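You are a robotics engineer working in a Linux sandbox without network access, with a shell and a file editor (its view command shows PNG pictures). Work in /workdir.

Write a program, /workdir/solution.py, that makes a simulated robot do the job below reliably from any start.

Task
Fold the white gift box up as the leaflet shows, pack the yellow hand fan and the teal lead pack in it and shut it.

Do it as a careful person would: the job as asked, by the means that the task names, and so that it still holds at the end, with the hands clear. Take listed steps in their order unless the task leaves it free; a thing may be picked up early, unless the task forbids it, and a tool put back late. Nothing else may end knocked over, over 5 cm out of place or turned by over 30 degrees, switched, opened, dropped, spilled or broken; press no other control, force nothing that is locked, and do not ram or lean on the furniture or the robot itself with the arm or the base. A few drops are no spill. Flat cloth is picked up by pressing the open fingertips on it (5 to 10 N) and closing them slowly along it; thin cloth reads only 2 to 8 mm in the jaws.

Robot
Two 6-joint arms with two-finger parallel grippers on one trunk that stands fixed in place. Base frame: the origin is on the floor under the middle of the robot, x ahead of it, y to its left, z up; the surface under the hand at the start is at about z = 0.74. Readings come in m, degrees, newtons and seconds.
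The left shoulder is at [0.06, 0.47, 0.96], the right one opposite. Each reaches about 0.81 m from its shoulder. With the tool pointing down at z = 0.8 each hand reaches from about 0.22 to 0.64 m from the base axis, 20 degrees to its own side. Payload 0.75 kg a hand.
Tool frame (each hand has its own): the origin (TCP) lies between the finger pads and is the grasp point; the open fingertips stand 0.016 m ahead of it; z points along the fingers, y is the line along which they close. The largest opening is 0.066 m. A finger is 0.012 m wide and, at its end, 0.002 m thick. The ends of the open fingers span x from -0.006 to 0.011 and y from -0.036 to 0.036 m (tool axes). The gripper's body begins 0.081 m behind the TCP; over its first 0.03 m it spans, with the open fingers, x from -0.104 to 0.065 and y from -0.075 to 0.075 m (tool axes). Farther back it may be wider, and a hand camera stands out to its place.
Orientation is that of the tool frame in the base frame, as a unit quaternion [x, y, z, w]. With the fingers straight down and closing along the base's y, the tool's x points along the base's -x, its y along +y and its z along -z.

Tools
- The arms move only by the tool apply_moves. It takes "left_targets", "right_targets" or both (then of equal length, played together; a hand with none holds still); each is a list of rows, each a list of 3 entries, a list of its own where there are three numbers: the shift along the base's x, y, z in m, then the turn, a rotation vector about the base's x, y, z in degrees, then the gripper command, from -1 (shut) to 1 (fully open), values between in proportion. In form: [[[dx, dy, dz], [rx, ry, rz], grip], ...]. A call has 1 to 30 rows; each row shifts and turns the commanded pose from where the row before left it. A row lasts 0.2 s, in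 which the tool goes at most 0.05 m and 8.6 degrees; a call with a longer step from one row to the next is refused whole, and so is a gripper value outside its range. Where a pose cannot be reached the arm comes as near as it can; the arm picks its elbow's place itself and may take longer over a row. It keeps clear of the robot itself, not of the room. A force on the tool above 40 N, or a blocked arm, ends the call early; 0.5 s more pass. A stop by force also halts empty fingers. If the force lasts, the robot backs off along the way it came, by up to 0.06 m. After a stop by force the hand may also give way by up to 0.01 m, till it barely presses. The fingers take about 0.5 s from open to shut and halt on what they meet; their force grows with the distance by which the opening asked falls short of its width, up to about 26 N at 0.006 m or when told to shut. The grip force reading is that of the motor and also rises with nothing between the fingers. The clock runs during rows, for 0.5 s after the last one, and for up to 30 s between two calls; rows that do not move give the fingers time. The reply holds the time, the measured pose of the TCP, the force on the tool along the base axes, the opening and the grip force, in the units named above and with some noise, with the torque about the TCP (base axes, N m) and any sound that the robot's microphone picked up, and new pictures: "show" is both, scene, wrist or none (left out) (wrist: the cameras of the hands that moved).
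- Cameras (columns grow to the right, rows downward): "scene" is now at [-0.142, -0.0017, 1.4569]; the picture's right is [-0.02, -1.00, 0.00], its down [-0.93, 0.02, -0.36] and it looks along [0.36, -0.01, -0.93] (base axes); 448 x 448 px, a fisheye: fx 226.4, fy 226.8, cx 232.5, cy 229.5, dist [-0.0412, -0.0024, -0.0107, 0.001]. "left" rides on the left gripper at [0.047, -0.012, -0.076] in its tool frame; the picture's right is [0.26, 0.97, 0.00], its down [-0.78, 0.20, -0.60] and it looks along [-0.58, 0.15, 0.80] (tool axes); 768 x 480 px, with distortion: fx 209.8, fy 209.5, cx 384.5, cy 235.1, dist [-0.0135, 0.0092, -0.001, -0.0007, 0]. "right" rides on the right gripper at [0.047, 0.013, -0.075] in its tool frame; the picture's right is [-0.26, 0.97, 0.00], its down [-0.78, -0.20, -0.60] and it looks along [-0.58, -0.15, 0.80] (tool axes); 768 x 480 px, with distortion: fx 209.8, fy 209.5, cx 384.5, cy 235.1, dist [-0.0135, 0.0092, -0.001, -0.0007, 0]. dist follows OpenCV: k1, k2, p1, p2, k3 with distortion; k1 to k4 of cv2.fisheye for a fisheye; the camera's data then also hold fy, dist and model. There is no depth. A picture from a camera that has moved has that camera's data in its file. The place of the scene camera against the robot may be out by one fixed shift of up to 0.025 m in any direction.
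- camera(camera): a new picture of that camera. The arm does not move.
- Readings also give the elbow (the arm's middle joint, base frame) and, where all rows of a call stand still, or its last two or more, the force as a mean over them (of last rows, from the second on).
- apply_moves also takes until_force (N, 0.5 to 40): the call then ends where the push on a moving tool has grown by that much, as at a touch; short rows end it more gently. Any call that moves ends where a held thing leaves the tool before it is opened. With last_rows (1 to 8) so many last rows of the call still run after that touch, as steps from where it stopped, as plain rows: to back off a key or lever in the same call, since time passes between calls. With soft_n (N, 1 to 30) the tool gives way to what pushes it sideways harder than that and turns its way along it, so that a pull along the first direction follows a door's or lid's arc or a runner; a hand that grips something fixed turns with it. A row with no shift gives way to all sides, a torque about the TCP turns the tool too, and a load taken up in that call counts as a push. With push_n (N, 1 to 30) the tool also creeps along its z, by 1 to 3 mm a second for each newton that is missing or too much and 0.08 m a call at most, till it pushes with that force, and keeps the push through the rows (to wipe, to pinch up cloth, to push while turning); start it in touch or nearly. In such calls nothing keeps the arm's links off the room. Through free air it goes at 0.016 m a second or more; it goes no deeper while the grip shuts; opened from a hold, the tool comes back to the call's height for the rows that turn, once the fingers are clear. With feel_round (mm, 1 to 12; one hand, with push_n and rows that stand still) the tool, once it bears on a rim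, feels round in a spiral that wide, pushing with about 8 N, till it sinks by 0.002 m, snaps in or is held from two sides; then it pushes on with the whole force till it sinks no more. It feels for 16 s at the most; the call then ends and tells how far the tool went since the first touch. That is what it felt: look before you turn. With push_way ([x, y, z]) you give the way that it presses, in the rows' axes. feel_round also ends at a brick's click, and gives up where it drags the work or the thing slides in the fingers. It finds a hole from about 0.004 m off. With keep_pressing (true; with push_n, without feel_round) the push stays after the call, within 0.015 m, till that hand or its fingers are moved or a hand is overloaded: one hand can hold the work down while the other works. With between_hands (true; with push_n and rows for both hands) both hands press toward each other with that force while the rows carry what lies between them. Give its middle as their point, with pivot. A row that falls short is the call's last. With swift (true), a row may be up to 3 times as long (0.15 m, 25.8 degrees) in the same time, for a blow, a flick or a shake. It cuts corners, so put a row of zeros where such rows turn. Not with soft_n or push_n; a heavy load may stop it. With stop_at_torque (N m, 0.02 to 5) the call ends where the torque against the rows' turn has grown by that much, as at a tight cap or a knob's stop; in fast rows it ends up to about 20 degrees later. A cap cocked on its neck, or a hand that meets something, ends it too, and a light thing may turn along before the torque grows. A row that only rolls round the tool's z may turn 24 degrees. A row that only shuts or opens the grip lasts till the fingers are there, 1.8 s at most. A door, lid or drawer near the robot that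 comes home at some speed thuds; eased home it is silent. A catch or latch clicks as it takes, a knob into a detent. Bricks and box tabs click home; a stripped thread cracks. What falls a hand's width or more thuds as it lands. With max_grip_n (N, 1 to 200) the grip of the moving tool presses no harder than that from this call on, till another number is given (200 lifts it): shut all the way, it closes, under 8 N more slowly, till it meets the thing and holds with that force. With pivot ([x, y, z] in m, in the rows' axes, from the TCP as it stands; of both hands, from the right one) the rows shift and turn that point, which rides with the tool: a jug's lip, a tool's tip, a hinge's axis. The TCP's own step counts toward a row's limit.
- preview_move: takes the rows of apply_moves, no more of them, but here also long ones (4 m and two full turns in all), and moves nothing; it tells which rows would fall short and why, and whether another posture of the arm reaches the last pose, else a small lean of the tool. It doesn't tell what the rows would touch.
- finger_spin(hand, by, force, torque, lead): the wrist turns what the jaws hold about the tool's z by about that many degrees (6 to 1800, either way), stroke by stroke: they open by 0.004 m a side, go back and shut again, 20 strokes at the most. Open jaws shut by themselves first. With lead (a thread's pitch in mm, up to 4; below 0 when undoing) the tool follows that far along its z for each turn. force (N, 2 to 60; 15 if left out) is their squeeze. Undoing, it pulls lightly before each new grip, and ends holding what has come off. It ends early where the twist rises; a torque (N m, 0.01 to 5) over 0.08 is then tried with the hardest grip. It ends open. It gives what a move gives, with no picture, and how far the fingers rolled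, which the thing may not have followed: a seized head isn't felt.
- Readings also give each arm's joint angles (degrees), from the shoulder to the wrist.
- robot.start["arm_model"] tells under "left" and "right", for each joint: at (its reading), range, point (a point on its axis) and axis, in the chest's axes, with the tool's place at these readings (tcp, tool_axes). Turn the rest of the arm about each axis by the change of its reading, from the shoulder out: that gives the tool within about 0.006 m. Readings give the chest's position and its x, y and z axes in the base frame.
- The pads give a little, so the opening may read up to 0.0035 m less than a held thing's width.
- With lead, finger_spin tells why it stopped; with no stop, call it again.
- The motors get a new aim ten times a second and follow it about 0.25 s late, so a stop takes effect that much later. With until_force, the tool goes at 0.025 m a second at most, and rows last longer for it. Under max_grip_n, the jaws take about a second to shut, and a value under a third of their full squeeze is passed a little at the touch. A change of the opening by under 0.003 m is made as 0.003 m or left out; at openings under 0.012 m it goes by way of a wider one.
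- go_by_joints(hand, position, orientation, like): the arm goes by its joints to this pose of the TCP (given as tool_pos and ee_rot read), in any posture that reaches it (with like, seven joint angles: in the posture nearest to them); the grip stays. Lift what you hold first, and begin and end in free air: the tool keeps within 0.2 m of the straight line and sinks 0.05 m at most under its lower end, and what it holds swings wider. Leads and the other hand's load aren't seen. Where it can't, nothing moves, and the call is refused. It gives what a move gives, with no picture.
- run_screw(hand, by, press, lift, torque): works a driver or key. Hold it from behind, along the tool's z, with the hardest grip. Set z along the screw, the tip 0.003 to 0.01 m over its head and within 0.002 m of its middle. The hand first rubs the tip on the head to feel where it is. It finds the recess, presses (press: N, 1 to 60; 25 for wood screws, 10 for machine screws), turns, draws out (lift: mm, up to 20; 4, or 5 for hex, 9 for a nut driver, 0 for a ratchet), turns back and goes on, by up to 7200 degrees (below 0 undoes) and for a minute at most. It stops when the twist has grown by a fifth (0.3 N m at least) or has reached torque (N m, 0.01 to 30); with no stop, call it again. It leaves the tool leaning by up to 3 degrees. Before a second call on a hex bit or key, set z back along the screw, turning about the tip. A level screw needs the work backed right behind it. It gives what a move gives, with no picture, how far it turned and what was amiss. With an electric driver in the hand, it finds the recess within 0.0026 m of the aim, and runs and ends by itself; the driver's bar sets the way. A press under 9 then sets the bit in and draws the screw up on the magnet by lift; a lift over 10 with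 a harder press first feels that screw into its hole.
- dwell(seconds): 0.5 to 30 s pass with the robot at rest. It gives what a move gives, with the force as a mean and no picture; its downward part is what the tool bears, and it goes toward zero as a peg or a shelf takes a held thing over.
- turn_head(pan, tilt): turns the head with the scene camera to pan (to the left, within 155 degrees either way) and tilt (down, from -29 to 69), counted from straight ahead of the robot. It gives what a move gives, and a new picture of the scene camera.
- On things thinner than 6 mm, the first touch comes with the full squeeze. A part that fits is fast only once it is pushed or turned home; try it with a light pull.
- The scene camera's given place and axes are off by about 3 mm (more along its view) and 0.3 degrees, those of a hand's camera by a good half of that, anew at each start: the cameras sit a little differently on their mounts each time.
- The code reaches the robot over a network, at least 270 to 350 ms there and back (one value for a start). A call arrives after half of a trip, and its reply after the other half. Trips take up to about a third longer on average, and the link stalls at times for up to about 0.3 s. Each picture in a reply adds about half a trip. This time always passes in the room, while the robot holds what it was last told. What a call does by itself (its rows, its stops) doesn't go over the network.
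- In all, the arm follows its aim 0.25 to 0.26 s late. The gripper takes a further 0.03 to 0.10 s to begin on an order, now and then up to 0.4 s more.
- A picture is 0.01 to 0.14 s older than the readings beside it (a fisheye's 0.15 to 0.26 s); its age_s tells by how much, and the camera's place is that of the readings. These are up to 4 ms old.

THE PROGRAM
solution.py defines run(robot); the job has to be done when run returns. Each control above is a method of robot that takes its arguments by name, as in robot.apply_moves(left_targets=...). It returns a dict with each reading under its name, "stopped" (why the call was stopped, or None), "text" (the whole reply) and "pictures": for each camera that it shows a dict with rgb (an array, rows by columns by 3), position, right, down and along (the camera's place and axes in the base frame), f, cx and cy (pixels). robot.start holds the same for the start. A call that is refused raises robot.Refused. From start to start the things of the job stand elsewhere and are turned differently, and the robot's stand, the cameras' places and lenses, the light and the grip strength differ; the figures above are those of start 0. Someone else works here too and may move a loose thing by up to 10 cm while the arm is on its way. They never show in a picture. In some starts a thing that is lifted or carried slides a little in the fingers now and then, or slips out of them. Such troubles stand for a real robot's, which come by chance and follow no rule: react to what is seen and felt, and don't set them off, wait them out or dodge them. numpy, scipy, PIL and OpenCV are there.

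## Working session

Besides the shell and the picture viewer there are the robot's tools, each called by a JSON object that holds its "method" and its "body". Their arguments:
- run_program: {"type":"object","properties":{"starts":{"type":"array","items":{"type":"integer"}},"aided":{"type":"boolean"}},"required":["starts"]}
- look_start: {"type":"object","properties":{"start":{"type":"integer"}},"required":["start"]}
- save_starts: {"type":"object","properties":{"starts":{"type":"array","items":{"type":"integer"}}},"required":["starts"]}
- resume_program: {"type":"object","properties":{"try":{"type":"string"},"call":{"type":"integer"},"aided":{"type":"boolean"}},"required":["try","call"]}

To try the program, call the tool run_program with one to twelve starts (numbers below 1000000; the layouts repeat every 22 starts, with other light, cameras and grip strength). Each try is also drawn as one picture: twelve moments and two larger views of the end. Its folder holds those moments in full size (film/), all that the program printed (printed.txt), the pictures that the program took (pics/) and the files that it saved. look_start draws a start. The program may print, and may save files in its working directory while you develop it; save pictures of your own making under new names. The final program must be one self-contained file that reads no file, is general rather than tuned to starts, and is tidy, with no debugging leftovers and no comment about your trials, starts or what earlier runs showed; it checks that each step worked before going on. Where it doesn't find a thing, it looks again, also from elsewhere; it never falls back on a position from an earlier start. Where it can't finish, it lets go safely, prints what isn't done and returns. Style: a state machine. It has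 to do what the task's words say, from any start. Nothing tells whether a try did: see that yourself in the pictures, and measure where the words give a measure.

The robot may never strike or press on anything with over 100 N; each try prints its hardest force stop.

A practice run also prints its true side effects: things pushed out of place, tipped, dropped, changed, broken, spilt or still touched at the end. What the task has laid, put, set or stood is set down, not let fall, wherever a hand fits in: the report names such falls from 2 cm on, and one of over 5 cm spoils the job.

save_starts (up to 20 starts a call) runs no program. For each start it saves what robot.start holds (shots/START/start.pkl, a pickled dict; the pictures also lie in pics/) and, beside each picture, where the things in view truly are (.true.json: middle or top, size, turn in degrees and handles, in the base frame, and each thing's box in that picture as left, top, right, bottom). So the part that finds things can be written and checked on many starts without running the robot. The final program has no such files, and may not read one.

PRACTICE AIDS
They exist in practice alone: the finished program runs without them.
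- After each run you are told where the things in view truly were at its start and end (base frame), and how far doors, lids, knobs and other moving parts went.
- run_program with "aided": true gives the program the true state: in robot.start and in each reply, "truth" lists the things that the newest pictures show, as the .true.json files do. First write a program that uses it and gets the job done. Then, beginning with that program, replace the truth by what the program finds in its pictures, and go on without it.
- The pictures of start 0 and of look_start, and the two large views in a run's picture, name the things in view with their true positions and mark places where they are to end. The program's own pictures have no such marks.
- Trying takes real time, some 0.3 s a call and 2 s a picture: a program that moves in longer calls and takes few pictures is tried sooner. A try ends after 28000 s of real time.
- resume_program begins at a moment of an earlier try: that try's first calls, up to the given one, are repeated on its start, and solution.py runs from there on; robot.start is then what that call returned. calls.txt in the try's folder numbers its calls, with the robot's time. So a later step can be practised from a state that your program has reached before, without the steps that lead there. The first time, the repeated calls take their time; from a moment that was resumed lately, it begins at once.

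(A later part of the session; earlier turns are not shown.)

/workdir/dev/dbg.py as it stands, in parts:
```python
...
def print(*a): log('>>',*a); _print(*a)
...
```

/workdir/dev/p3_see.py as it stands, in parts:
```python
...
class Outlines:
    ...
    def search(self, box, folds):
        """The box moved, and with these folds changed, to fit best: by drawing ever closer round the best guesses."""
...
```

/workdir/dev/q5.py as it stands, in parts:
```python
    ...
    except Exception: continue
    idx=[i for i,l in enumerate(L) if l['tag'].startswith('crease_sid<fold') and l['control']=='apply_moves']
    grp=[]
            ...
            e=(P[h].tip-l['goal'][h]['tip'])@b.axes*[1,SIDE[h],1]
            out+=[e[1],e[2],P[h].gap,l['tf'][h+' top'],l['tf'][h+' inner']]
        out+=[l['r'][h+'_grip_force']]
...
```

{"method": "run_program", "body": {"starts": [85,72,58,76,62,78,44,60], "aided": true}}

```text
start 85: the program ran to its end; ended at 604 s after 262 calls; force stops 0; side effects: none; picture: runs/084_start85/film.png
truly, at the start (base frame, m): white gift box middle [0.329, -0.056, 0.741], turned -66.0 degrees; yellow hand fan middle [0.431, 0.339, 0.774], turned 126.0 degrees; white gift box inside top [0.333, -0.054, 0.742], turned -66.0 degrees; teal lead pack middle [0.32, -0.406, 0.751], turned 152.0 degrees; white gift box left outer wall middle [0.265, 0.086, 0.741], turned to -0.0 degrees (shut 90.0, open 0.0); white gift box right front ear middle [0.306, -0.22, 0.741], turned to -0.0 degrees (shut 90.0, open 0.0); white gift box left wall top middle [0.248, 0.122, 0.741], turned to 0.0 degrees (shut 90.0, open 0.0); white gift box right wall top middle [0.41, -0.234, 0.741], turned to 0.0 degrees (shut 90.0, open 0.0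); white gift box right outer wall middle [0.394, -0.198, 0.741], turned to -0.0 degrees (shut 90.0, open 0.0); white gift box left back ear middle [0.353, 0.108, 0.741], turned to 0.0 degrees (shut 90.0, open 0.0); white gift box right inner wall middle [0.427, -0.27, 0.741], turned to 0.0 degrees (shut 90.0, open 0.0); white gift box left front ear middle [0.19, 0.034, 0.741], turned to -0.0 degrees (shut 90.0, open 0.0); white gift box left inner wall middle [0.232, 0.158, 0.741], turned to 0.0 degrees (shut 90.0, open 0.0); white gift box back wall middle [0.412, -0.018, 0.741], turned to -0.0 degrees (shut 90.0, open 0.0); white gift box front wall middle [0.247, -0.094, 0.741], turned to -0.0 degrees (shut 90.0, open 0.0); white gift box right back ear middle [0.468, -0.146, 0.741], turned to 0.0 degrees (shut 90.0, open 0.0)
truly, at the end (base frame, m): white gift box middle [0.393, -0.007, 0.741], turned -86.0 degrees; yellow hand fan middle [0.423, 0.461, 0.774], turned 180.0 degrees; white gift box inside top [0.397, -0.007, 0.742], turned -86.0 degrees; teal lead pack middle [0.32, -0.406, 0.751], turned 152.0 degrees; white gift box right wall top middle [0.401, -0.123, 0.816], turned to 88.7 degrees (shut 90.0, open 0.0); white gift box left lid wing middle [0.49, 0.111, 0.848], turned to 88.3 degrees (shut 90.0, open 0.0); white gift box left wall top middle [0.384, 0.109, 0.816], turned to 88.7 degrees (shut 90.0, open 0.0); white gift box right lid wing middle [0.506, -0.114, 0.848], turned to 80.6 degrees (shut 90.0, open 0.0); white gift box right outer wall middle [0.401, -0.125, 0.779], turned to 89.7 degrees (shut 90.0, open 0.0); white gift box right inner wall middle [0.401, -0.121, 0.779], turned to 91.6 degrees (shut 90.0, open 0.0); white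 gift box right back ear middle [0.431, -0.121, 0.777], turned to 89.5 degrees (shut 90.0, open 0.0); white gift box left outer wall middle [0.384, 0.111, 0.779], turned to 89.6 degrees (shut 90.0, open 0.0); white gift box left back ear middle [0.415, 0.111, 0.777], turned to 89.5 degrees (shut 90.0, open 0.0); white gift box left inner wall middle [0.384, 0.106, 0.779], turned to 90.8 degrees (shut 90.0, open 0.0); white gift box lid middle [0.5, 0.001, 0.82], turned to -84.5 degrees (shut 90.0, open 0.0); white gift box front wall middle [0.339, -0.011, 0.778], turned to 89.0 degrees (shut 90.0, open 0.0)
truly, parts that move: white gift box left outer wall turns from 90 (shut) to 0 (open) degrees: -0 at the start, -0 to 90.3 on the way, 89.6 at the end; white gift box right front ear turns from 90 (shut) to 0 (open) degrees: -0 at the start, -73.6 to 165.1 on the way, 89.5 at the end; white gift box left wall top turns from 90 (shut) to 0 (open) degrees: 0 at the start, 0 to 94.1 on the way, 88.7 at the end; white gift box right wall top turns from 90 (shut) to 0 (open) degrees: 0 at the start, -0.5 to 97.3 on the way, 88.7 at the end; white gift box right outer wall turns from 90 (shut) to 0 (open) degrees: -0 at the start, -0.5 to 90.3 on the way, 89.7 at the end; white gift box left back ear turns from 90 (shut) to 0 (open) degrees: 0 at the start, -67.1 to 151.6 on the way, 89.5 at the end; white gift box right inner wall turns from 90 (shut) to 0 (open) degrees: 0 at the start, -0.4 to 98.5 on the way, 91.6 at the end; white gift box left front ear turns from 90 (shut) to 0 (open) degrees: -0 at the start, -73.6 to 160.7 on the way, 89.5 at the end
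Done: the box is folded, packed and shut.
n262 real 656 (393, -7, 4.0, 0) lid=-84

start 72: the program ran to its end; ended at 607 s after 261 calls; force stops 1, the hardest at 40 N; side effects: none; picture: runs/084_start72/film.png
truly, at the start (base frame, m): white gift box middle [0.259, 0.034, 0.741], turned -104.0 degrees; yellow hand fan middle [0.428, 0.422, 0.774], turned 74.0 degrees; white gift box inside top [0.263, 0.033, 0.742], turned -104.0 degrees; teal lead pack middle [0.42, -0.283, 0.751], turned 80.0 degrees; white gift box left back ear middle [0.379, 0.149, 0.741], turned to 0.0 degrees (shut 90.0, open 0.0); white gift box left wall top middle [0.305, 0.224, 0.741], turned to 0.0 degrees (shut 90.0, open 0.0); white gift box left outer wall middle [0.296, 0.186, 0.741], turned to -0.0 degrees (shut 90.0, open 0.0); white gift box left inner wall middle [0.315, 0.262, 0.741], turned to 0.0 degrees (shut 90.0, open 0.0); white gift box right back ear middle [0.313, -0.123, 0.741], turned to 0.0 degrees (shut 90.0, open 0.0); white gift box right lid wing middle [0.402, -0.143, 0.741], turned to 0.0 degrees (shut 90.0, open 0.0); white gift box left lid wing middle [0.467, 0.126, 0.741], turned to 0.0 degrees (shut 90.0, open 0.0); white gift box right outer wall middle [0.222, -0.118, 0.741], turned to -0.0 degrees (shut 90.0, open 0.0); white gift box right wall top middle [0.213, -0.156, 0.741], turned to 0.0 degrees (shut 90.0, open 0.0); white gift box back wall middle [0.348, 0.013, 0.741], turned to -0.0 degrees (shut 90.0, open 0.0); white gift box left front ear middle [0.205, 0.191, 0.741], turned to -0.0 degrees (shut 90.0, open 0.0); white gift box lid middle [0.435, -0.009, 0.741], turned to -0.0 degrees (shut 90.0, open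 0.0)
truly, at the end (base frame, m): white gift box middle [0.372, -0.004, 0.741], turned -87.0 degrees; yellow hand fan middle [0.419, 0.461, 0.774], turned 1.0 degrees; white gift box inside top [0.376, -0.004, 0.742], turned -87.0 degrees; teal lead pack middle [0.418, -0.372, 0.751], turned 0.0 degrees; white gift box right wall top middle [0.377, -0.121, 0.816], turned to 90.2 degrees (shut 90.0, open 0.0); white gift box left lid wing middle [0.472, 0.118, 0.847], turned to 74.0 degrees (shut 90.0, open 0.0); white gift box left wall top middle [0.367, 0.112, 0.816], turned to 88.1 degrees (shut 90.0, open 0.0); white gift box right lid wing middle [0.483, -0.11, 0.848], turned to 89.5 degrees (shut 90.0, open 0.0); white gift box right outer wall middle [0.378, -0.123, 0.779], turned to 89.7 degrees (shut 90.0, open 0.0); white gift box right inner wall middle [0.377, -0.118, 0.779], turned to 90.1 degrees (shut 90.0, open 0.0); white gift box right back ear middle [0.408, -0.119, 0.777], turned to 89.5 degrees (shut 90.0, open 0.0); white gift box left outer wall middle [0.367, 0.114, 0.779], turned to 89.6 degrees (shut 90.0, open 0.0); white gift box left back ear middle [0.397, 0.113, 0.777], turned to 89.5 degrees (shut 90.0, open 0.0); white gift box left inner wall middle [0.367, 0.109, 0.779], turned to 91.3 degrees (shut 90.0, open 0.0); white gift box lid middle [0.48, 0.0, 0.82], turned to -84.7 degrees (shut 90.0, open 0.0); white gift box back wall middle [0.426, -0.002, 0.779], turned to 88.7 degrees (shut 90.0, open 0.0)
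truly, parts that move: white gift box left back ear turns from 90 (shut) to 0 (open) degrees: 0 at the start, -76.7 to 148.4 on the way, 89.5 at the end; white gift box left wall top turns from 90 (shut) to 0 (open) degrees: 0 at the start, -3.5 to 94.9 on the way, 88.1 at the end; white gift box left outer wall turns from 90 (shut) to 0 (open) degrees: -0 at the start, -0.4 to 90.3 on the way, 89.6 at the end; white gift box left inner wall turns from 90 (shut) to 0 (open) degrees: 0 at the start, -0.1 to 106.9 on the way, 91.3 at the end; white gift box right back ear turns from 90 (shut) to 0 (open) degrees: 0 at the start, -76.7 to 152.3 on the way, 89.5 at the end; white gift box right lid wing turns from 90 (shut) to 0 (open) degrees: 0 at the start, 0 to 172 on the way, 89.5 at the end; white gift box left lid wing turns from 90 (shut) to 0 (open) degrees: 0 at the start, 0 to 172 on the way, 74 at the end; white gift box right outer wall turns from 90 (shut) to 0 (open) degrees: -0 at the start, -0.1 to 90.3 on the way, 89.7 at the end
Done: the box is folded, packed and shut.
n261 real 640 (372, -4, 3.0, 0) lid=-85

start 58: the program ran to its end; ended at 568 s after 241 calls; force stops 0; side effects: none; picture: runs/084_start58/film.png
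truly, at the start (base frame, m): white gift box middle [0.254, 0.021, 0.741], turned -85.0 degrees; yellow hand fan middle [0.25, 0.371, 0.774], turned 147.0 degrees; white gift box inside top [0.258, 0.022, 0.742], turned -85.0 degrees; teal lead pack middle [0.374, -0.389, 0.751], turned -11.0 degrees; white gift box right back ear middle [0.355, -0.11, 0.741], turned to 0.0 degrees (shut 90.0, open 0.0); white gift box right inner wall middle [0.275, -0.213, 0.741], turned to 0.0 degrees (shut 90.0, open 0.0); white gift box right wall top middle [0.271, -0.174, 0.741], turned to 0.0 degrees (shut 90.0, open 0.0); white gift box right lid wing middle [0.446, -0.1, 0.741], turned to 0.0 degrees (shut 90.0, open 0.0); white gift box right outer wall middle [0.268, -0.134, 0.741], turned to -0.0 degrees (shut 90.0, open 0.0); white gift box left back ear middle [0.331, 0.168, 0.741], turned to 0.0 degrees (shut 90.0, open 0.0); white gift box left outer wall middle [0.24, 0.177, 0.741], turned to -0.0 degrees (shut 90.0, open 0.0); white gift box left wall top middle [0.237, 0.217, 0.741], turned to 0.0 degrees (shut 90.0, open 0.0); white gift box left inner wall middle [0.234, 0.256, 0.741], turned to 0.0 degrees (shut 90.0, open 0.0); white gift box left lid wing middle [0.422, 0.175, 0.741], turned to 0.0 degrees (shut 90.0, open 0.0); white gift box back wall middle [0.345, 0.029, 0.741], turned to -0.0 degrees (shut 90.0, open 0.0); white gift box lid middle [0.434, 0.037, 0.741], turned to -0.0 degrees (shut 90.0, open 0.0)
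truly, at the end (base frame, m): white gift box middle [0.389, 0.003, 0.741], turned -88.0 degrees; yellow hand fan middle [0.415, 0.453, 0.774], turned 180.0 degrees; white gift box inside top [0.393, 0.003, 0.742], turned -88.0 degrees; teal lead pack middle [0.374, -0.389, 0.751], turned -11.0 degrees; white gift box left wall top middle [0.386, 0.119, 0.816], turned to 86.9 degrees (shut 90.0, open 0.0); white gift box left lid wing middle [0.491, 0.116, 0.849], turned to 89.2 degrees (shut 90.0, open 0.0); white gift box right wall top middle [0.392, -0.113, 0.816], turned to 89.0 degrees (shut 90.0, open 0.0); white gift box right lid wing middle [0.497, -0.109, 0.849], turned to 81.0 degrees (shut 90.0, open 0.0); white gift box left outer wall middle [0.386, 0.121, 0.779], turned to 89.6 degrees (shut 90.0, open 0.0); white gift box right outer wall middle [0.392, -0.116, 0.779], turned to 89.7 degrees (shut 90.0, open 0.0); white gift box left back ear middle [0.417, 0.12, 0.777], turned to 89.5 degrees (shut 90.0, open 0.0); white gift box left inner wall middle [0.386, 0.116, 0.779], turned to 92.5 degrees (shut 90.0, open 0.0); white gift box right inner wall middle [0.392, -0.111, 0.779], turned to 91.3 degrees (shut 90.0, open 0.0); white gift box right back ear middle [0.423, -0.112, 0.777], turned to 89.5 degrees (shut 90.0, open 0.0); white gift box lid middle [0.497, 0.006, 0.821], turned to -83.6 degrees (shut 90.0, open 0.0); white gift box back wall middle [0.444, 0.004, 0.779], turned to 88.7 degrees (shut 90.0, open 0.0)
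truly, parts that move: white gift box right back ear turns from 90 (shut) to 0 (open) degrees: 0 at the start, -74.6 to 155.9 on the way, 89.5 at the end; white gift box right inner wall turns from 90 (shut) to 0 (open) degrees: 0 at the start, -0.1 to 105.4 on the way, 91.3 at the end; white gift box right wall top turns from 90 (shut) to 0 (open) degrees: 0 at the start, -0.1 to 99 on the way, 89 at the end; white gift box right lid wing turns from 90 (shut) to 0 (open) degrees: 0 at the start, 0 to 172 on the way, 81 at the end; white gift box right outer wall turns from 90 (shut) to 0 (open) degrees: -0 at the start, -0.3 to 90.3 on the way, 89.7 at the end; white gift box left back ear turns from 90 (shut) to 0 (open) degrees: 0 at the start, -74.6 to 152.2 on the way, 89.5 at the end; white gift box left outer wall turns from 90 (shut) to 0 (open) degrees: -0 at the start, -0 to 90.3 on the way, 89.6 at the end; white gift box left wall top turns from 90 (shut) to 0 (open) degrees: 0 at the start, 0 to 91.8 on the way, 86.9 at the end
Done: the box is folded, packed and shut.
n241 real 623 (389, 3, 2.0, 0) lid=-84

start 76: the program ran to its end; ended at 566 s after 237 calls; force stops 0; side effects: none; picture: runs/084_start76/film.png
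truly, at the start (base frame, m): white gift box middle [0.323, 0.002, 0.741], turned -120.0 degrees; yellow hand fan middle [0.339, 0.397, 0.774], turned 154.0 degrees; white gift box inside top [0.327, 0.0, 0.742], turned -120.0 degrees; teal lead pack middle [0.363, -0.354, 0.751], turned -33.0 degrees; white gift box right back ear middle [0.329, -0.164, 0.741], turned to 0.0 degrees (shut 90.0, open 0.0); white gift box left front ear middle [0.317, 0.168, 0.741], turned to -0.0 degrees (shut 90.0, open 0.0); white gift box left outer wall middle [0.402, 0.137, 0.741], turned to -0.0 degrees (shut 90.0, open 0.0); white gift box right outer wall middle [0.244, -0.133, 0.741], turned to -0.0 degrees (shut 90.0, open 0.0); white gift box left wall top middle [0.422, 0.171, 0.741], turned to 0.0 degrees (shut 90.0, open 0.0); white gift box right wall top middle [0.224, -0.167, 0.741], turned to 0.0 degrees (shut 90.0, open 0.0); white gift box right lid wing middle [0.409, -0.209, 0.741], turned to 0.0 degrees (shut 90.0, open 0.0); white gift box back wall middle [0.402, -0.044, 0.741], turned to -0.0 degrees (shut 90.0, open 0.0); white gift box front wall middle [0.245, 0.048, 0.741], turned to -0.0 degrees (shut 90.0, open 0.0); white gift box left inner wall middle [0.442, 0.205, 0.741], turned to 0.0 degrees (shut 90.0, open 0.0); white gift box right inner wall middle [0.204, -0.201, 0.741], turned to 0.0 degrees (shut 90.0, open 0.0); white gift box lid middle [0.479, -0.089, 0.741], turned to -0.0 degrees (shut 90.0, open 0.0)
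truly, at the end (base frame, m): white gift box middle [0.381, -0.001, 0.741], turned -88.0 degrees; yellow hand fan middle [0.421, 0.454, 0.774], turned -180.0 degrees; white gift box inside top [0.385, -0.001, 0.742], turned -88.0 degrees; teal lead pack middle [0.419, -0.377, 0.751], turned 0.0 degrees; white gift box left lid wing middle [0.482, 0.118, 0.847], turned to 79.7 degrees (shut 90.0, open 0.0); white gift box right wall top middle [0.384, -0.117, 0.816], turned to 88.9 degrees (shut 90.0, open 0.0); white gift box left wall top middle [0.377, 0.115, 0.816], turned to 89.5 degrees (shut 90.0, open 0.0); white gift box right lid wing middle [0.49, -0.108, 0.848], turned to 88.0 degrees (shut 90.0, open 0.0); white gift box right outer wall middle [0.384, -0.119, 0.779], turned to 89.7 degrees (shut 90.0, open 0.0); white gift box left outer wall middle [0.377, 0.118, 0.779], turned to 89.6 degrees (shut 90.0, open 0.0); white gift box left back ear middle [0.407, 0.116, 0.777], turned to 89.5 degrees (shut 90.0, open 0.0); white gift box right inner wall middle [0.384, -0.115, 0.779], turned to 91.4 degrees (shut 90.0, open 0.0); white gift box left inner wall middle [0.377, 0.112, 0.779], turned to 89.9 degrees (shut 90.0, open 0.0); white gift box right back ear middle [0.415, -0.116, 0.777], turned to 89.5 degrees (shut 90.0, open 0.0); white gift box lid middle [0.488, 0.003, 0.82], turned to -84.8 degrees (shut 90.0, open 0.0); white gift box back wall middle [0.435, 0.001, 0.779], turned to 88.7 degrees (shut 90.0, open 0.0)
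truly, parts that move: white gift box right back ear turns from 90 (shut) to 0 (open) degrees: 0 at the start, -71.9 to 152.4 on the way, 89.5 at the end; white gift box left front ear turns from 90 (shut) to 0 (open) degrees: -0 at the start, -74.9 to 161.5 on the way, 89.5 at the end; white gift box left outer wall turns from 90 (shut) to 0 (open) degrees: -0 at the start, -0.6 to 89.9 on the way, 89.6 at the end; white gift box right outer wall turns from 90 (shut) to 0 (open) degrees: -0 at the start, -0.3 to 90.3 on the way, 89.7 at the end; white gift box left wall top turns from 90 (shut) to 0 (open) degrees: 0 at the start, -3.5 to 96.7 on the way, 89.5 at the end; white gift box right wall top turns from 90 (shut) to 0 (open) degrees: 0 at the start, -2 to 94.4 on the way, 88.9 at the end; white gift box right lid wing turns from 90 (shut) to 0 (open) degrees: 0 at the start, 0 to 172 on the way, 88 at the end; white gift box back wall turns from 90 (shut) to 0 (open) degrees: -0 at the start, -0 to 164.8 on the way, 88.7 at the end
Done: the box is folded, packed and shut.
n237 real 599 (381, -1, 2.0, 0) lid=-85

start 62: the program ran to its end; ended at 593 s after 259 calls; force stops 0; side effects: none; picture: runs/084_start62/film.png
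truly, at the start (base frame, m): white gift box middle [0.287, -0.013, 0.741], turned -96.0 degrees; yellow hand fan middle [0.45, 0.432, 0.774], turned -149.0 degrees; white gift box inside top [0.291, -0.013, 0.742], turned -96.0 degrees; teal lead pack middle [0.424, -0.341, 0.751], turned 107.0 degrees; white gift box left inner wall middle [0.314, 0.221, 0.741], turned to 0.0 degrees (shut 90.0, open 0.0); white gift box left wall top middle [0.31, 0.182, 0.741], turned to 0.0 degrees (shut 90.0, open 0.0); white gift box left back ear middle [0.392, 0.116, 0.741], turned to 0.0 degrees (shut 90.0, open 0.0); white gift box left outer wall middle [0.305, 0.142, 0.741], turned to -0.0 degrees (shut 90.0, open 0.0); white gift box left lid wing middle [0.483, 0.104, 0.741], turned to 0.0 degrees (shut 90.0, open 0.0); white gift box left front ear middle [0.215, 0.136, 0.741], turned to -0.0 degrees (shut 90.0, open 0.0); white gift box right outer wall middle [0.27, -0.168, 0.741], turned to -0.0 degrees (shut 90.0, open 0.0); white gift box right front ear middle [0.183, -0.142, 0.741], turned to -0.0 degrees (shut 90.0, open 0.0); white gift box right back ear middle [0.36, -0.162, 0.741], turned to 0.0 degrees (shut 90.0, open 0.0); white gift box right wall top middle [0.265, -0.207, 0.741], turned to 0.0 degrees (shut 90.0, open 0.0); white gift box front wall middle [0.197, -0.003, 0.741], turned to -0.0 degrees (shut 90.0, open 0.0); white gift box back wall middle [0.378, -0.023, 0.741], turned to -0.0 degrees (shut 90.0, open 0.0)
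truly, at the end (base frame, m): white gift box middle [0.383, -0.006, 0.741], turned -91.0 degrees; yellow hand fan middle [0.416, 0.454, 0.778], turned 180.0 degrees; white gift box inside top [0.387, -0.006, 0.742], turned -91.0 degrees; teal lead pack middle [0.415, -0.374, 0.751], turned -1.0 degrees; white gift box right wall top middle [0.38, -0.122, 0.816], turned to 88.0 degrees (shut 90.0, open 0.0); white gift box right lid wing middle [0.486, -0.119, 0.848], turned to 89.1 degrees (shut 90.0, open 0.0); white gift box left wall top middle [0.386, 0.11, 0.816], turned to 87.0 degrees (shut 90.0, open 0.0); white gift box left lid wing middle [0.491, 0.107, 0.848], turned to 79.8 degrees (shut 90.0, open 0.0); white gift box right outer wall middle [0.38, -0.124, 0.779], turned to 89.7 degrees (shut 90.0, open 0.0); white gift box left outer wall middle [0.386, 0.113, 0.779], turned to 89.6 degrees (shut 90.0, open 0.0); white gift box right back ear middle [0.411, -0.123, 0.777], turned to 89.5 degrees (shut 90.0, open 0.0); white gift box right inner wall middle [0.38, -0.12, 0.779], turned to 92.3 degrees (shut 90.0, open 0.0); white gift box left inner wall middle [0.386, 0.107, 0.779], turned to 92.4 degrees (shut 90.0, open 0.0); white gift box left back ear middle [0.416, 0.11, 0.777], turned to 89.5 degrees (shut 90.0, open 0.0); white gift box lid middle [0.49, -0.008, 0.82], turned to -84.6 degrees (shut 90.0, open 0.0); white gift box back wall middle [0.437, -0.007, 0.779], turned to 88.7 degrees (shut 90.0, open 0.0)
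truly, parts that move: white gift box left inner wall turns from 90 (shut) to 0 (open) degrees: 0 at the start, -0.3 to 107.5 on the way, 92.4 at the end; white gift box left wall top turns from 90 (shut) to 0 (open) degrees: 0 at the start, -1.7 to 93 on the way, 87 at the end; white gift box left back ear turns from 90 (shut) to 0 (open) degrees: 0 at the start, -73.8 to 150.4 on the way, 89.5 at the end; white gift box left outer wall turns from 90 (shut) to 0 (open) degrees: -0 at the start, -0.2 to 90.3 on the way, 89.6 at the end; white gift box left lid wing turns from 90 (shut) to 0 (open) degrees: 0 at the start, 0 to 172 on the way, 79.8 at the end; white gift box left front ear turns from 90 (shut) to 0 (open) degrees: -0 at the start, -74.7 to 162.6 on the way, 89.5 at the end; white gift box right outer wall turns from 90 (shut) to 0 (open) degrees: -0 at the start, -0.2 to 89.8 on the way, 89.7 at the end; white gift box right front ear turns from 90 (shut) to 0 (open) degrees: -0 at the start, -74.7 to 162.8 on the way, 89.5 at the end
Done: the box is folded, packed and shut.
n259 real 627 (383, -6, -1.0, 0) lid=-85

start 78: the program ran to its end; ended at 623 s after 270 calls; force stops 0; side effects: none; picture: runs/084_start78/film.png
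truly, at the start (base frame, m): white gift box middle [0.318, 0.058, 0.741], turned -96.0 degrees; yellow hand fan middle [0.437, 0.383, 0.774], turned 13.0 degrees; white gift box inside top [0.322, 0.057, 0.742], turned -96.0 degrees; teal lead pack middle [0.57, -0.195, 0.751], turned 61.0 degrees; white gift box left outer wall middle [0.333, 0.213, 0.741], turned to -0.0 degrees (shut 90.0, open 0.0); white gift box left back ear middle [0.421, 0.188, 0.741], turned to 0.0 degrees (shut 90.0, open 0.0); white gift box left wall top middle [0.337, 0.253, 0.741], turned to 0.0 degrees (shut 90.0, open 0.0); white gift box left inner wall middle [0.341, 0.292, 0.741], turned to 0.0 degrees (shut 90.0, open 0.0); white gift box left front ear middle [0.243, 0.206, 0.741], turned to -0.0 degrees (shut 90.0, open 0.0); white gift box left lid wing middle [0.511, 0.178, 0.741], turned to 0.0 degrees (shut 90.0, open 0.0); white gift box back wall middle [0.409, 0.049, 0.741], turned to -0.0 degrees (shut 90.0, open 0.0); white gift box front wall middle [0.228, 0.067, 0.741], turned to -0.0 degrees (shut 90.0, open 0.0); white gift box lid middle [0.498, 0.04, 0.741], turned to -0.0 degrees (shut 90.0, open 0.0); white gift box tuck flap middle [0.584, 0.031, 0.741], turned to -0.0 degrees (shut 90.0, open 0.0); white gift box right back ear middle [0.393, -0.09, 0.741], turned to 0.0 degrees (shut 90.0, open 0.0); white gift box right outer wall middle [0.302, -0.097, 0.741], turned to -0.0 degrees (shut 90.0, open 0.0)
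truly, at the end (base frame, m): white gift box middle [0.369, -0.007, 0.741], turned -85.0 degrees; yellow hand fan middle [0.421, 0.449, 0.774], turned 0.0 degrees; white gift box inside top [0.373, -0.007, 0.742], turned -85.0 degrees; teal lead pack middle [0.401, -0.386, 0.751], turned -1.0 degrees; white gift box left lid wing middle [0.465, 0.112, 0.848], turned to 87.7 degrees (shut 90.0, open 0.0); white gift box right wall top middle [0.379, -0.123, 0.816], turned to 90.1 degrees (shut 90.0, open 0.0); white gift box left wall top middle [0.36, 0.109, 0.816], turned to 89.3 degrees (shut 90.0, open 0.0); white gift box right lid wing middle [0.483, -0.113, 0.848], turned to 80.6 degrees (shut 90.0, open 0.0); white gift box right outer wall middle [0.379, -0.125, 0.779], turned to 89.7 degrees (shut 90.0, open 0.0); white gift box left back ear middle [0.391, 0.111, 0.777], turned to 89.5 degrees (shut 90.0, open 0.0); white gift box right inner wall middle [0.379, -0.12, 0.779], turned to 90.2 degrees (shut 90.0, open 0.0); white gift box left outer wall middle [0.36, 0.111, 0.779], turned to 89.6 degrees (shut 90.0, open 0.0); white gift box left inner wall middle [0.361, 0.106, 0.779], turned to 90.2 degrees (shut 90.0, open 0.0); white gift box right back ear middle [0.409, -0.12, 0.777], turned to 89.5 degrees (shut 90.0, open 0.0); white gift box lid middle [0.477, 0.002, 0.82], turned to -84.0 degrees (shut 90.0, open 0.0); white gift box back wall middle [0.424, -0.003, 0.779], turned to 88.7 degrees (shut 90.0, open 0.0)
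truly, parts that move: white gift box left outer wall turns from 90 (shut) to 0 (open) degrees: -0 at the start, -0 to 90.3 on the way, 89.6 at the end; white gift box left back ear turns from 90 (shut) to 0 (open) degrees: 0 at the start, -72.8 to 153.4 on the way, 89.5 at the end; white gift box left wall top turns from 90 (shut) to 0 (open) degrees: 0 at the start, 0 to 101.6 on the way, 89.3 at the end; white gift box left inner wall turns from 90 (shut) to 0 (open) degrees: 0 at the start, 0 to 106.1 on the way, 90.2 at the end; white gift box left front ear turns from 90 (shut) to 0 (open) degrees: -0 at the start, -74.6 to 166.7 on the way, 89.5 at the end; white gift box left lid wing turns from 90 (shut) to 0 (open) degrees: 0 at the start, 0 to 172 on the way, 87.7 at the end; white gift box back wall turns from 90 (shut) to 0 (open) degrees: -0 at the start, -0 to 164.9 on the way, 88.7 at the end; white gift box front wall turns from 90 (shut) to 0 (open) degrees: -0 at the start, -0 to 163.4 on the way, 89 at the end
Done: the box is folded, packed and shut.
n270 real 654 (369, -7, 5.0, 0) lid=-84

start 44: the program ran to its end; ended at 594 s after 249 calls; force stops 0; side effects: none; picture: runs/084_start44/film.png
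truly, at the start (base frame, m): white gift box middle [0.365, -0.142, 0.741], turned -119.0 degrees; yellow hand fan middle [0.522, 0.285, 0.774], turned -55.0 degrees; white gift box inside top [0.369, -0.144, 0.742], turned -119.0 degrees; teal lead pack middle [0.352, -0.448, 0.751], turned 29.0 degrees; white gift box left front ear middle [0.356, 0.023, 0.741], turned to -0.0 degrees (shut 90.0, open 0.0); white gift box left outer wall middle [0.442, -0.006, 0.741], turned to -0.0 degrees (shut 90.0, open 0.0); white gift box left wall top middle [0.462, 0.028, 0.741], turned to 0.0 degrees (shut 90.0, open 0.0); white gift box left inner wall middle [0.481, 0.063, 0.741], turned to 0.0 degrees (shut 90.0, open 0.0); white gift box right back ear middle [0.374, -0.308, 0.741], turned to 0.0 degrees (shut 90.0, open 0.0); white gift box right outer wall middle [0.288, -0.278, 0.741], turned to -0.0 degrees (shut 90.0, open 0.0); white gift box front wall middle [0.286, -0.097, 0.741], turned to -0.0 degrees (shut 90.0, open 0.0); white gift box right wall top middle [0.269, -0.313, 0.741], turned to 0.0 degrees (shut 90.0, open 0.0); white gift box right inner wall middle [0.25, -0.347, 0.741], turned to 0.0 degrees (shut 90.0, open 0.0); white gift box back wall middle [0.445, -0.187, 0.741], turned to -0.0 degrees (shut 90.0, open 0.0); white gift box right lid wing middle [0.455, -0.351, 0.741], turned to 0.0 degrees (shut 90.0, open 0.0); white gift box right front ear middle [0.219, -0.22, 0.741], turned to -0.0 degrees (shut 90.0, open 0.0)
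truly, at the end (base frame, m): white gift box middle [0.375, 0.025, 0.741], turned -93.0 degrees; yellow hand fan middle [0.421, 0.455, 0.774], turned 1.0 degrees; white gift box inside top [0.379, 0.025, 0.742], turned -93.0 degrees; teal lead pack middle [0.352, -0.448, 0.751], turned 29.0 degrees; white gift box left wall top middle [0.381, 0.141, 0.816], turned to 88.1 degrees (shut 90.0, open 0.0); white gift box left lid wing middle [0.485, 0.135, 0.848], turned to 78.9 degrees (shut 90.0, open 0.0); white gift box right lid wing middle [0.474, -0.091, 0.849], turned to 87.4 degrees (shut 90.0, open 0.0); white gift box right wall top middle [0.369, -0.091, 0.816], turned to 88.4 degrees (shut 90.0, open 0.0); white gift box left outer wall middle [0.381, 0.143, 0.779], turned to 89.6 degrees (shut 90.0, open 0.0); white gift box left inner wall middle [0.381, 0.138, 0.779], turned to 91.3 degrees (shut 90.0, open 0.0); white gift box left back ear middle [0.411, 0.139, 0.777], turned to 89.5 degrees (shut 90.0, open 0.0); white gift box right outer wall middle [0.369, -0.093, 0.779], turned to 89.6 degrees (shut 90.0, open 0.0); white gift box right back ear middle [0.399, -0.092, 0.777], turned to 89.5 degrees (shut 90.0, open 0.0); white gift box right inner wall middle [0.369, -0.088, 0.779], turned to 91.0 degrees (shut 90.0, open 0.0); white gift box lid middle [0.482, 0.02, 0.82], turned to -83.9 degrees (shut 90.0, open 0.0); white gift box back wall middle [0.429, 0.022, 0.779], turned to 88.8 degrees (shut 90.0, open 0.0)
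truly, parts that move: white gift box left front ear turns from 90 (shut) to 0 (open) degrees: -0 at the start, -74.4 to 165.1 on the way, 89.5 at the end; white gift box left outer wall turns from 90 (shut) to 0 (open) degrees: -0 at the start, -0.4 to 90.3 on the way, 89.6 at the end; white gift box left wall top turns from 90 (shut) to 0 (open) degrees: 0 at the start, -8.3 to 92.9 on the way, 88.1 at the end; white gift box left inner wall turns from 90 (shut) to 0 (open) degrees: 0 at the start, -0.2 to 107.3 on the way, 91.3 at the end; white gift box right back ear turns from 90 (shut) to 0 (open) degrees: 0 at the start, -66.3 to 152.5 on the way, 89.5 at the end; white gift box right outer wall turns from 90 (shut) to 0 (open) degrees: -0 at the start, -0 to 90.3 on the way, 89.6 at the end; white gift box front wall turns from 90 (shut) to 0 (open) degrees: -0 at the start, -0 to 163.3 on the way, 89.1 at the end; white gift box right wall top turns from 90 (shut) to 0 (open) degrees: 0 at the start, -2.1 to 92.3 on the way, 88.4 at the end
Done: the box is folded, packed and shut.
n249 real 620 (375, 25, -3.0, 0) lid=-85

start 60: the program ran to its end; ended at 579 s after 244 calls; force stops 0; side effects: none; picture: runs/084_start60/film.png
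truly, at the start (base frame, m): white gift box middle [0.283, -0.063, 0.741], turned -94.0 degrees; yellow hand fan middle [0.38, 0.341, 0.774], turned -58.0 degrees; white gift box inside top [0.287, -0.063, 0.742], turned -94.0 degrees; teal lead pack middle [0.405, -0.329, 0.751], turned -14.0 degrees; white gift box left wall top middle [0.296, 0.133, 0.741], turned to 0.0 degrees (shut 90.0, open 0.0); white gift box left outer wall middle [0.294, 0.093, 0.741], turned to -0.0 degrees (shut 90.0, open 0.0); white gift box left back ear middle [0.381, 0.07, 0.741], turned to 0.0 degrees (shut 90.0, open 0.0); white gift box left inner wall middle [0.299, 0.172, 0.741], turned to 0.0 degrees (shut 90.0, open 0.0); white gift box right back ear middle [0.362, -0.208, 0.741], turned to 0.0 degrees (shut 90.0, open 0.0); white gift box right lid wing middle [0.454, -0.213, 0.741], turned to 0.0 degrees (shut 90.0, open 0.0); white gift box back wall middle [0.374, -0.069, 0.741], turned to -0.0 degrees (shut 90.0, open 0.0); white gift box right outer wall middle [0.272, -0.218, 0.741], turned to -0.0 degrees (shut 90.0, open 0.0); white gift box left lid wing middle [0.473, 0.063, 0.741], turned to 0.0 degrees (shut 90.0, open 0.0); white gift box left front ear middle [0.203, 0.083, 0.741], turned to -0.0 degrees (shut 90.0, open 0.0); white gift box lid middle [0.463, -0.075, 0.741], turned to -0.0 degrees (shut 90.0, open 0.0); white gift box right wall top middle [0.269, -0.258, 0.741], turned to 0.0 degrees (shut 90.0, open 0.0)
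truly, at the end (base frame, m): white gift box middle [0.395, -0.007, 0.741], turned -85.0 degrees; yellow hand fan middle [0.434, 0.449, 0.774], turned 1.0 degrees; white gift box inside top [0.399, -0.006, 0.742], turned -85.0 degrees; teal lead pack middle [0.42, -0.382, 0.751], turned 0.0 degrees; white gift box left lid wing middle [0.49, 0.117, 0.847], turned to 80.8 degrees (shut 90.0, open 0.0); white gift box right wall top middle [0.405, -0.122, 0.816], turned to 88.1 degrees (shut 90.0, open 0.0); white gift box left wall top middle [0.384, 0.109, 0.816], turned to 88.0 degrees (shut 90.0, open 0.0); white gift box right lid wing middle [0.51, -0.107, 0.847], turned to 88.5 degrees (shut 90.0, open 0.0); white gift box left back ear middle [0.415, 0.112, 0.777], turned to 89.5 degrees (shut 90.0, open 0.0); white gift box left outer wall middle [0.384, 0.111, 0.779], turned to 89.6 degrees (shut 90.0, open 0.0); white gift box right outer wall middle [0.406, -0.125, 0.779], turned to 89.7 degrees (shut 90.0, open 0.0); white gift box right inner wall middle [0.405, -0.12, 0.779], turned to 92.1 degrees (shut 90.0, open 0.0); white gift box left inner wall middle [0.385, 0.106, 0.779], turned to 91.5 degrees (shut 90.0, open 0.0); white gift box right back ear middle [0.436, -0.12, 0.777], turned to 89.5 degrees (shut 90.0, open 0.0); white gift box lid middle [0.502, 0.003, 0.819], turned to -85.5 degrees (shut 90.0, open 0.0); white gift box back wall middle [0.449, -0.002, 0.779], turned to 88.7 degrees (shut 90.0, open 0.0)
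truly, parts that move: white gift box left wall top turns from 90 (shut) to 0 (open) degrees: 0 at the start, -3.3 to 94.9 on the way, 88 at the end; white gift box left outer wall turns from 90 (shut) to 0 (open) degrees: -0 at the start, -0.1 to 90.3 on the way, 89.6 at the end; white gift box left back ear turns from 90 (shut) to 0 (open) degrees: 0 at the start, -72.3 to 152.8 on the way, 89.5 at the end; white gift box left inner wall turns from 90 (shut) to 0 (open) degrees: 0 at the start, -0.2 to 108 on the way, 91.5 at the end; white gift box right back ear turns from 90 (shut) to 0 (open) degrees: 0 at the start, -72.3 to 153.5 on the way, 89.5 at the end; white gift box right lid wing turns from 90 (shut) to 0 (open) degrees: 0 at the start, 0 to 172 on the way, 88.5 at the end; white gift box back wall turns from 90 (shut) to 0 (open) degrees: -0 at the start, -0 to 164.9 on the way, 88.7 at the end; white gift box right outer wall turns from 90 (shut) to 0 (open) degrees: -0 at the start, -0 to 90.3 on the way, 89.7 at the end
Done: the box is folded, packed and shut.
n244 real 619 (395, -7, 5.0, 0) lid=-86
```

```bash
cd /workdir && sed -i "s|out+=\[e\[1\],e\[2\],P\[h\].gap,l|out+=[e[1],e[2] if k!=2 else P[h].tip[2]-TABLE-74.55,P[h].gap,l|" dev/q5.py && python3 dev/q5.py 083 084; grep -h ">> Trouble\|MISSED" runs/084_*/dbg.txt | sort | uniq -c; for d in runs/084_*; do echo $d $(grep -c "seat_side<fold" $d/dbg.txt) $(grep -h "click" $d/dbg.txt | tr -d '\n' | sed 's/None//g; s/heard//g' | cut -c1-150); done
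```

```text
083_85 l sh -1.6 | touch -0.8 up -3.1 slide -2.2 clamp -2.4 w1.4 | down ey-3.4 ez 1.1 w1.4 t 95 i  3 F33
083_85 r sh  3.4 | touch -1.0 up -4.3 slide  1.4 clamp  2.4 w1.1 | down ey 0.3 ez 0.3 w1.1 t 72 i 29 F33
      7   . MISSED scoop<crease_sid
     15   . MISSED scoop<crease_win
     11   . MISSED scoop<fold_front
runs/084_start44 11 !! 209 [': click, click'] !! 244 [': click, click']
runs/084_start58 11 !! 202 [': click, click'] !! 235 [': click, click']
runs/084_start60 11 !! 205 [': click, click'] !! 237 [': click, click']
runs/084_start62 11 !! 220 [': click, click'] !! 253 [': click, click']
runs/084_start72 15 !! 215 [': click, click'] !! 254 [': click, click']
runs/084_start76 11 !! 199 [': click, click'] !! 231 [': click, click']
runs/084_start78 16 !! 226 [': click, click'] !! 264 [': click, click']
runs/084_start85 20 !! 200 [': click, click'] !! 256 [': click, click']
```

```bash
cd /workdir && sed -i "s|startswith('crease_sid<fold')|startswith('crease_sid<')|" dev/q5.py && python3 dev/q5.py 084; cat > dev/q6.py <<'E'
import sys,glob,re,collections
for a in sys.argv[1:]:
    H=collections.defaultdict(list)
    for d in sorted(glob.glob(f'/workdir/runs/{a}_*')):
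        run=collections.Counter()
        for l in open(d+'/dbg.txt'):
            m=re.search(r'MISSED scoop<(\w+)',l)
            if m: run[m.group(1)]+=1
            m=re.match(r'#\d+ scoop<(\w+).* w\d',l)
            if m: H[m.group(1)].append(run.pop(m.group(1),0))
    print(a,{k:dict(sorted(collections.Counter(v).items())) for k,v in H.items()})
E
python3 dev/q6.py 079 080 081 084; sed -n '/== fold the right side/,$p' runs/084_start85/dbg.txt | cut -c1-170 | tail -32
```

```text
084_85 r sh -62.1 | touch 61.6 up -1.3 slide -0.3 clamp -0.5 w1.1 | down ey-1.5 ez 2.7 w1.1 t 90 i  6 F33
084_44 l sh -8.2 | touch  1.2 up -0.5 slide -0.1 clamp -7.0 w1.3 | down ey 0.4 ez 0.6 w1.1 t 93 i  7 F27
084_58 l sh -8.1 | touch -0.9 up -3.9 slide -2.7 clamp -9.0 w1.6 | down ey 0.1 ez-1.8 w1.2 t 92 i 10 F21
084_76 l sh -7.8 | touch  0.8 up -2.0 slide -1.6 clamp -7.1 w1.6 | down ey-1.8 ez-1.5 w1.6 t 97 i  6 F23
084_85 l sh -7.2 | touch -0.4 up -2.0 slide -1.7 clamp -7.6 w1.1 | down ey-0.6 ez-1.6 w1.1 t 94 i  7 F33
084_78 r sh -6.6 | touch -0.3 up -3.1 slide -2.8 clamp -6.9 w1.2 | down ey-2.5 ez-3.8 w1.2 t 94 i  8 F33
084_62 r sh -3.6 | touch -1.3 up -3.5 slide -1.0 clamp -4.9 w1.2 | down ey-3.0 ez-0.7 w1.2 t 89 i 10 F30
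084_60 r sh -3.4 | touch -0.5 up -2.5 slide  0.1 clamp -3.9 w1.4 | down ey-1.9 ez 1.1 w1.4 t 87 i 12 F23
084_60 l sh -0.9 | touch -1.0 up -3.0 slide -0.2 clamp -1.9 w1.4 | down ey-2.3 ez 0.4 w1.4 t 95 i  5 F23
084_62 l sh -0.5 | touch -0.9 up -2.5 slide  0.3 clamp -1.5 w1.4 | down ey-0.8 ez 1.4 w1.2 t 93 i  4 F29
084_58 r sh -0.5 | touch -2.0 up -4.0 slide  0.2 clamp -2.5 w1.6 | down ey-2.0 ez 1.6 w1.6 t 92 i  6 F21
084_76 r sh  0.0 | touch -2.0 up -4.4 slide -0.8 clamp -2.0 w1.6 | down ey-1.2 ez 0.1 w1.4 t 93 i  6 F23
084_44 r sh  0.2 | touch -0.1 up  0.6 slide  2.0 clamp  0.1 w1.5 | down ey-1.2 ez 1.2 w1.3 t 92 i  6 F26
084_72 r sh  0.3 | touch -0.1 up -2.4 slide  1.2 clamp  0.1 w1.3 | down ey-2.0 ez 3.0 w1.2 t 93 i  5 F33
084_78 l sh  1.2 | touch -1.2 up -3.5 slide  0.1 clamp -0.0 w1.2 | down ey-1.4 ez 1.2 w1.2 t 94 i  4 F33
079 {'crease_win': {0: 3, 1: 20, 2: 1}, 'fold_front': {0: 4, 1: 4, 2: 3, 3: 1}, 'crease_sid': {0: 15, 1: 8, 2: 1}}
080 {'crease_win': {0: 5, 1: 18, 2: 1}, 'fold_front': {0: 2, 1: 9, 3: 1}, 'crease_sid': {0: 16, 1: 4, 2: 1}}
081 {'crease_win': {0: 1, 1: 20, 2: 2, 3: 1}, 'fold_front': {0: 3, 1: 7, 2: 1}, 'crease_sid': {0: 12, 1: 6, 2: 1}}
084 {'crease_win': {0: 2, 1: 13, 2: 1}, 'fold_front': {1: 5, 2: 3}, 'crease_sid': {0: 11, 1: 4, 3: 1}}
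#231 scoop<crease_sid r e[-4 -2  0] | 
#232 scoop<crease_sid r e[-4 -3 -2] | ri=36 ro=9 rt=18
#233 scoop<crease_sid r e[0 2 1] | ri=71 ro=0 rt=12
#234 scoop<crease_sid r e[0 0 2] w0.7 | ri=74
#235 crease_sid<crease r e[-2  2 -1] w0.7 | back=88 rbe=89 rfe=89 ri=3 ro=86 rt=1
#236 crease_sid<crease r e[ 0  1 -1] | ri=23 ro=76 rt=6
#237 crease_sid<crease r e[0 0 1] w1.1 | box=(393,-6,4.0,0) ri=5 ro=86 rt=0
#238 crease_sid<crease r e[-1 -2  3] w1.1 | rbe=82 rfe=87 ro=8 rt=90
#239 crease_sid<crease r e[-1  0  2] | ri=19 ro=32 rt=46
#240 crease_sid<crease r e[-3  1  1] | 
#241 roll_side<fold_side r e[ 0  0 -1] | 
#242 roll_side<fold_side r e[0 0 2] | front=88 rbe=84 ri=35 ro=45 rt=54
#243 roll_side<fold_side r e[-1  0  0] | rbe=89 rfe=89 ri=29 ro=89 rt=47
#244 roll_side<fold_side r e[-2 -1  0] | rt=50
#245 roll_side<fold_side r e[-1 -1  1] | ri=36 rt=58
#246 roll_side<fold_side r e[-1 -1  2] | ri=46 rt=72
#247 roll_side<fold_side r e[0 0 2] | ri=58 rt=87
#248 roll_side<fold_side r e[0 0 2] | ri=69 rt=96
#249 roll_side<fold_side r e[ 0 -2  3] | 
#250 seat_side<fold_side r e[ 0 -3  1] | ri=77 rt=91
#251 seat_side<fold_side r e[ 0 -3  2] w11.2 | ri=87 rt=84
#252 seat_side<fold_side r e[ 0 -2  9] w9.4 | ri=98 rt=76
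#253 seat_side<fold_side r e[-3  4 -1] | ri=96 rt=83
#254 seat_side<fold_side r e[0 1 1] | 
#255 seat_side<fold_side r e[0 0 3] w5.8 | 
  !! 256 None ['heard: click, click']
#256 seat_side<fold_side r e[ 0 -1 10] w6.1 | ri=92 rt=88
#257 seat_side<fold_side r e[-3  3 -2] | 
#258 seat_side<fold_side r e[0 1 2] | 
#259 fold_side l e[ 1 -1  1] | 
  insp(204+15383* 205+15389) 262 t603 [389. -11.   4.] err [-1.4 -0.1 -0.4] lid=-86/-84 lw=98/88 rw=90/81
>> Done: the box is folded, packed and shut.
```

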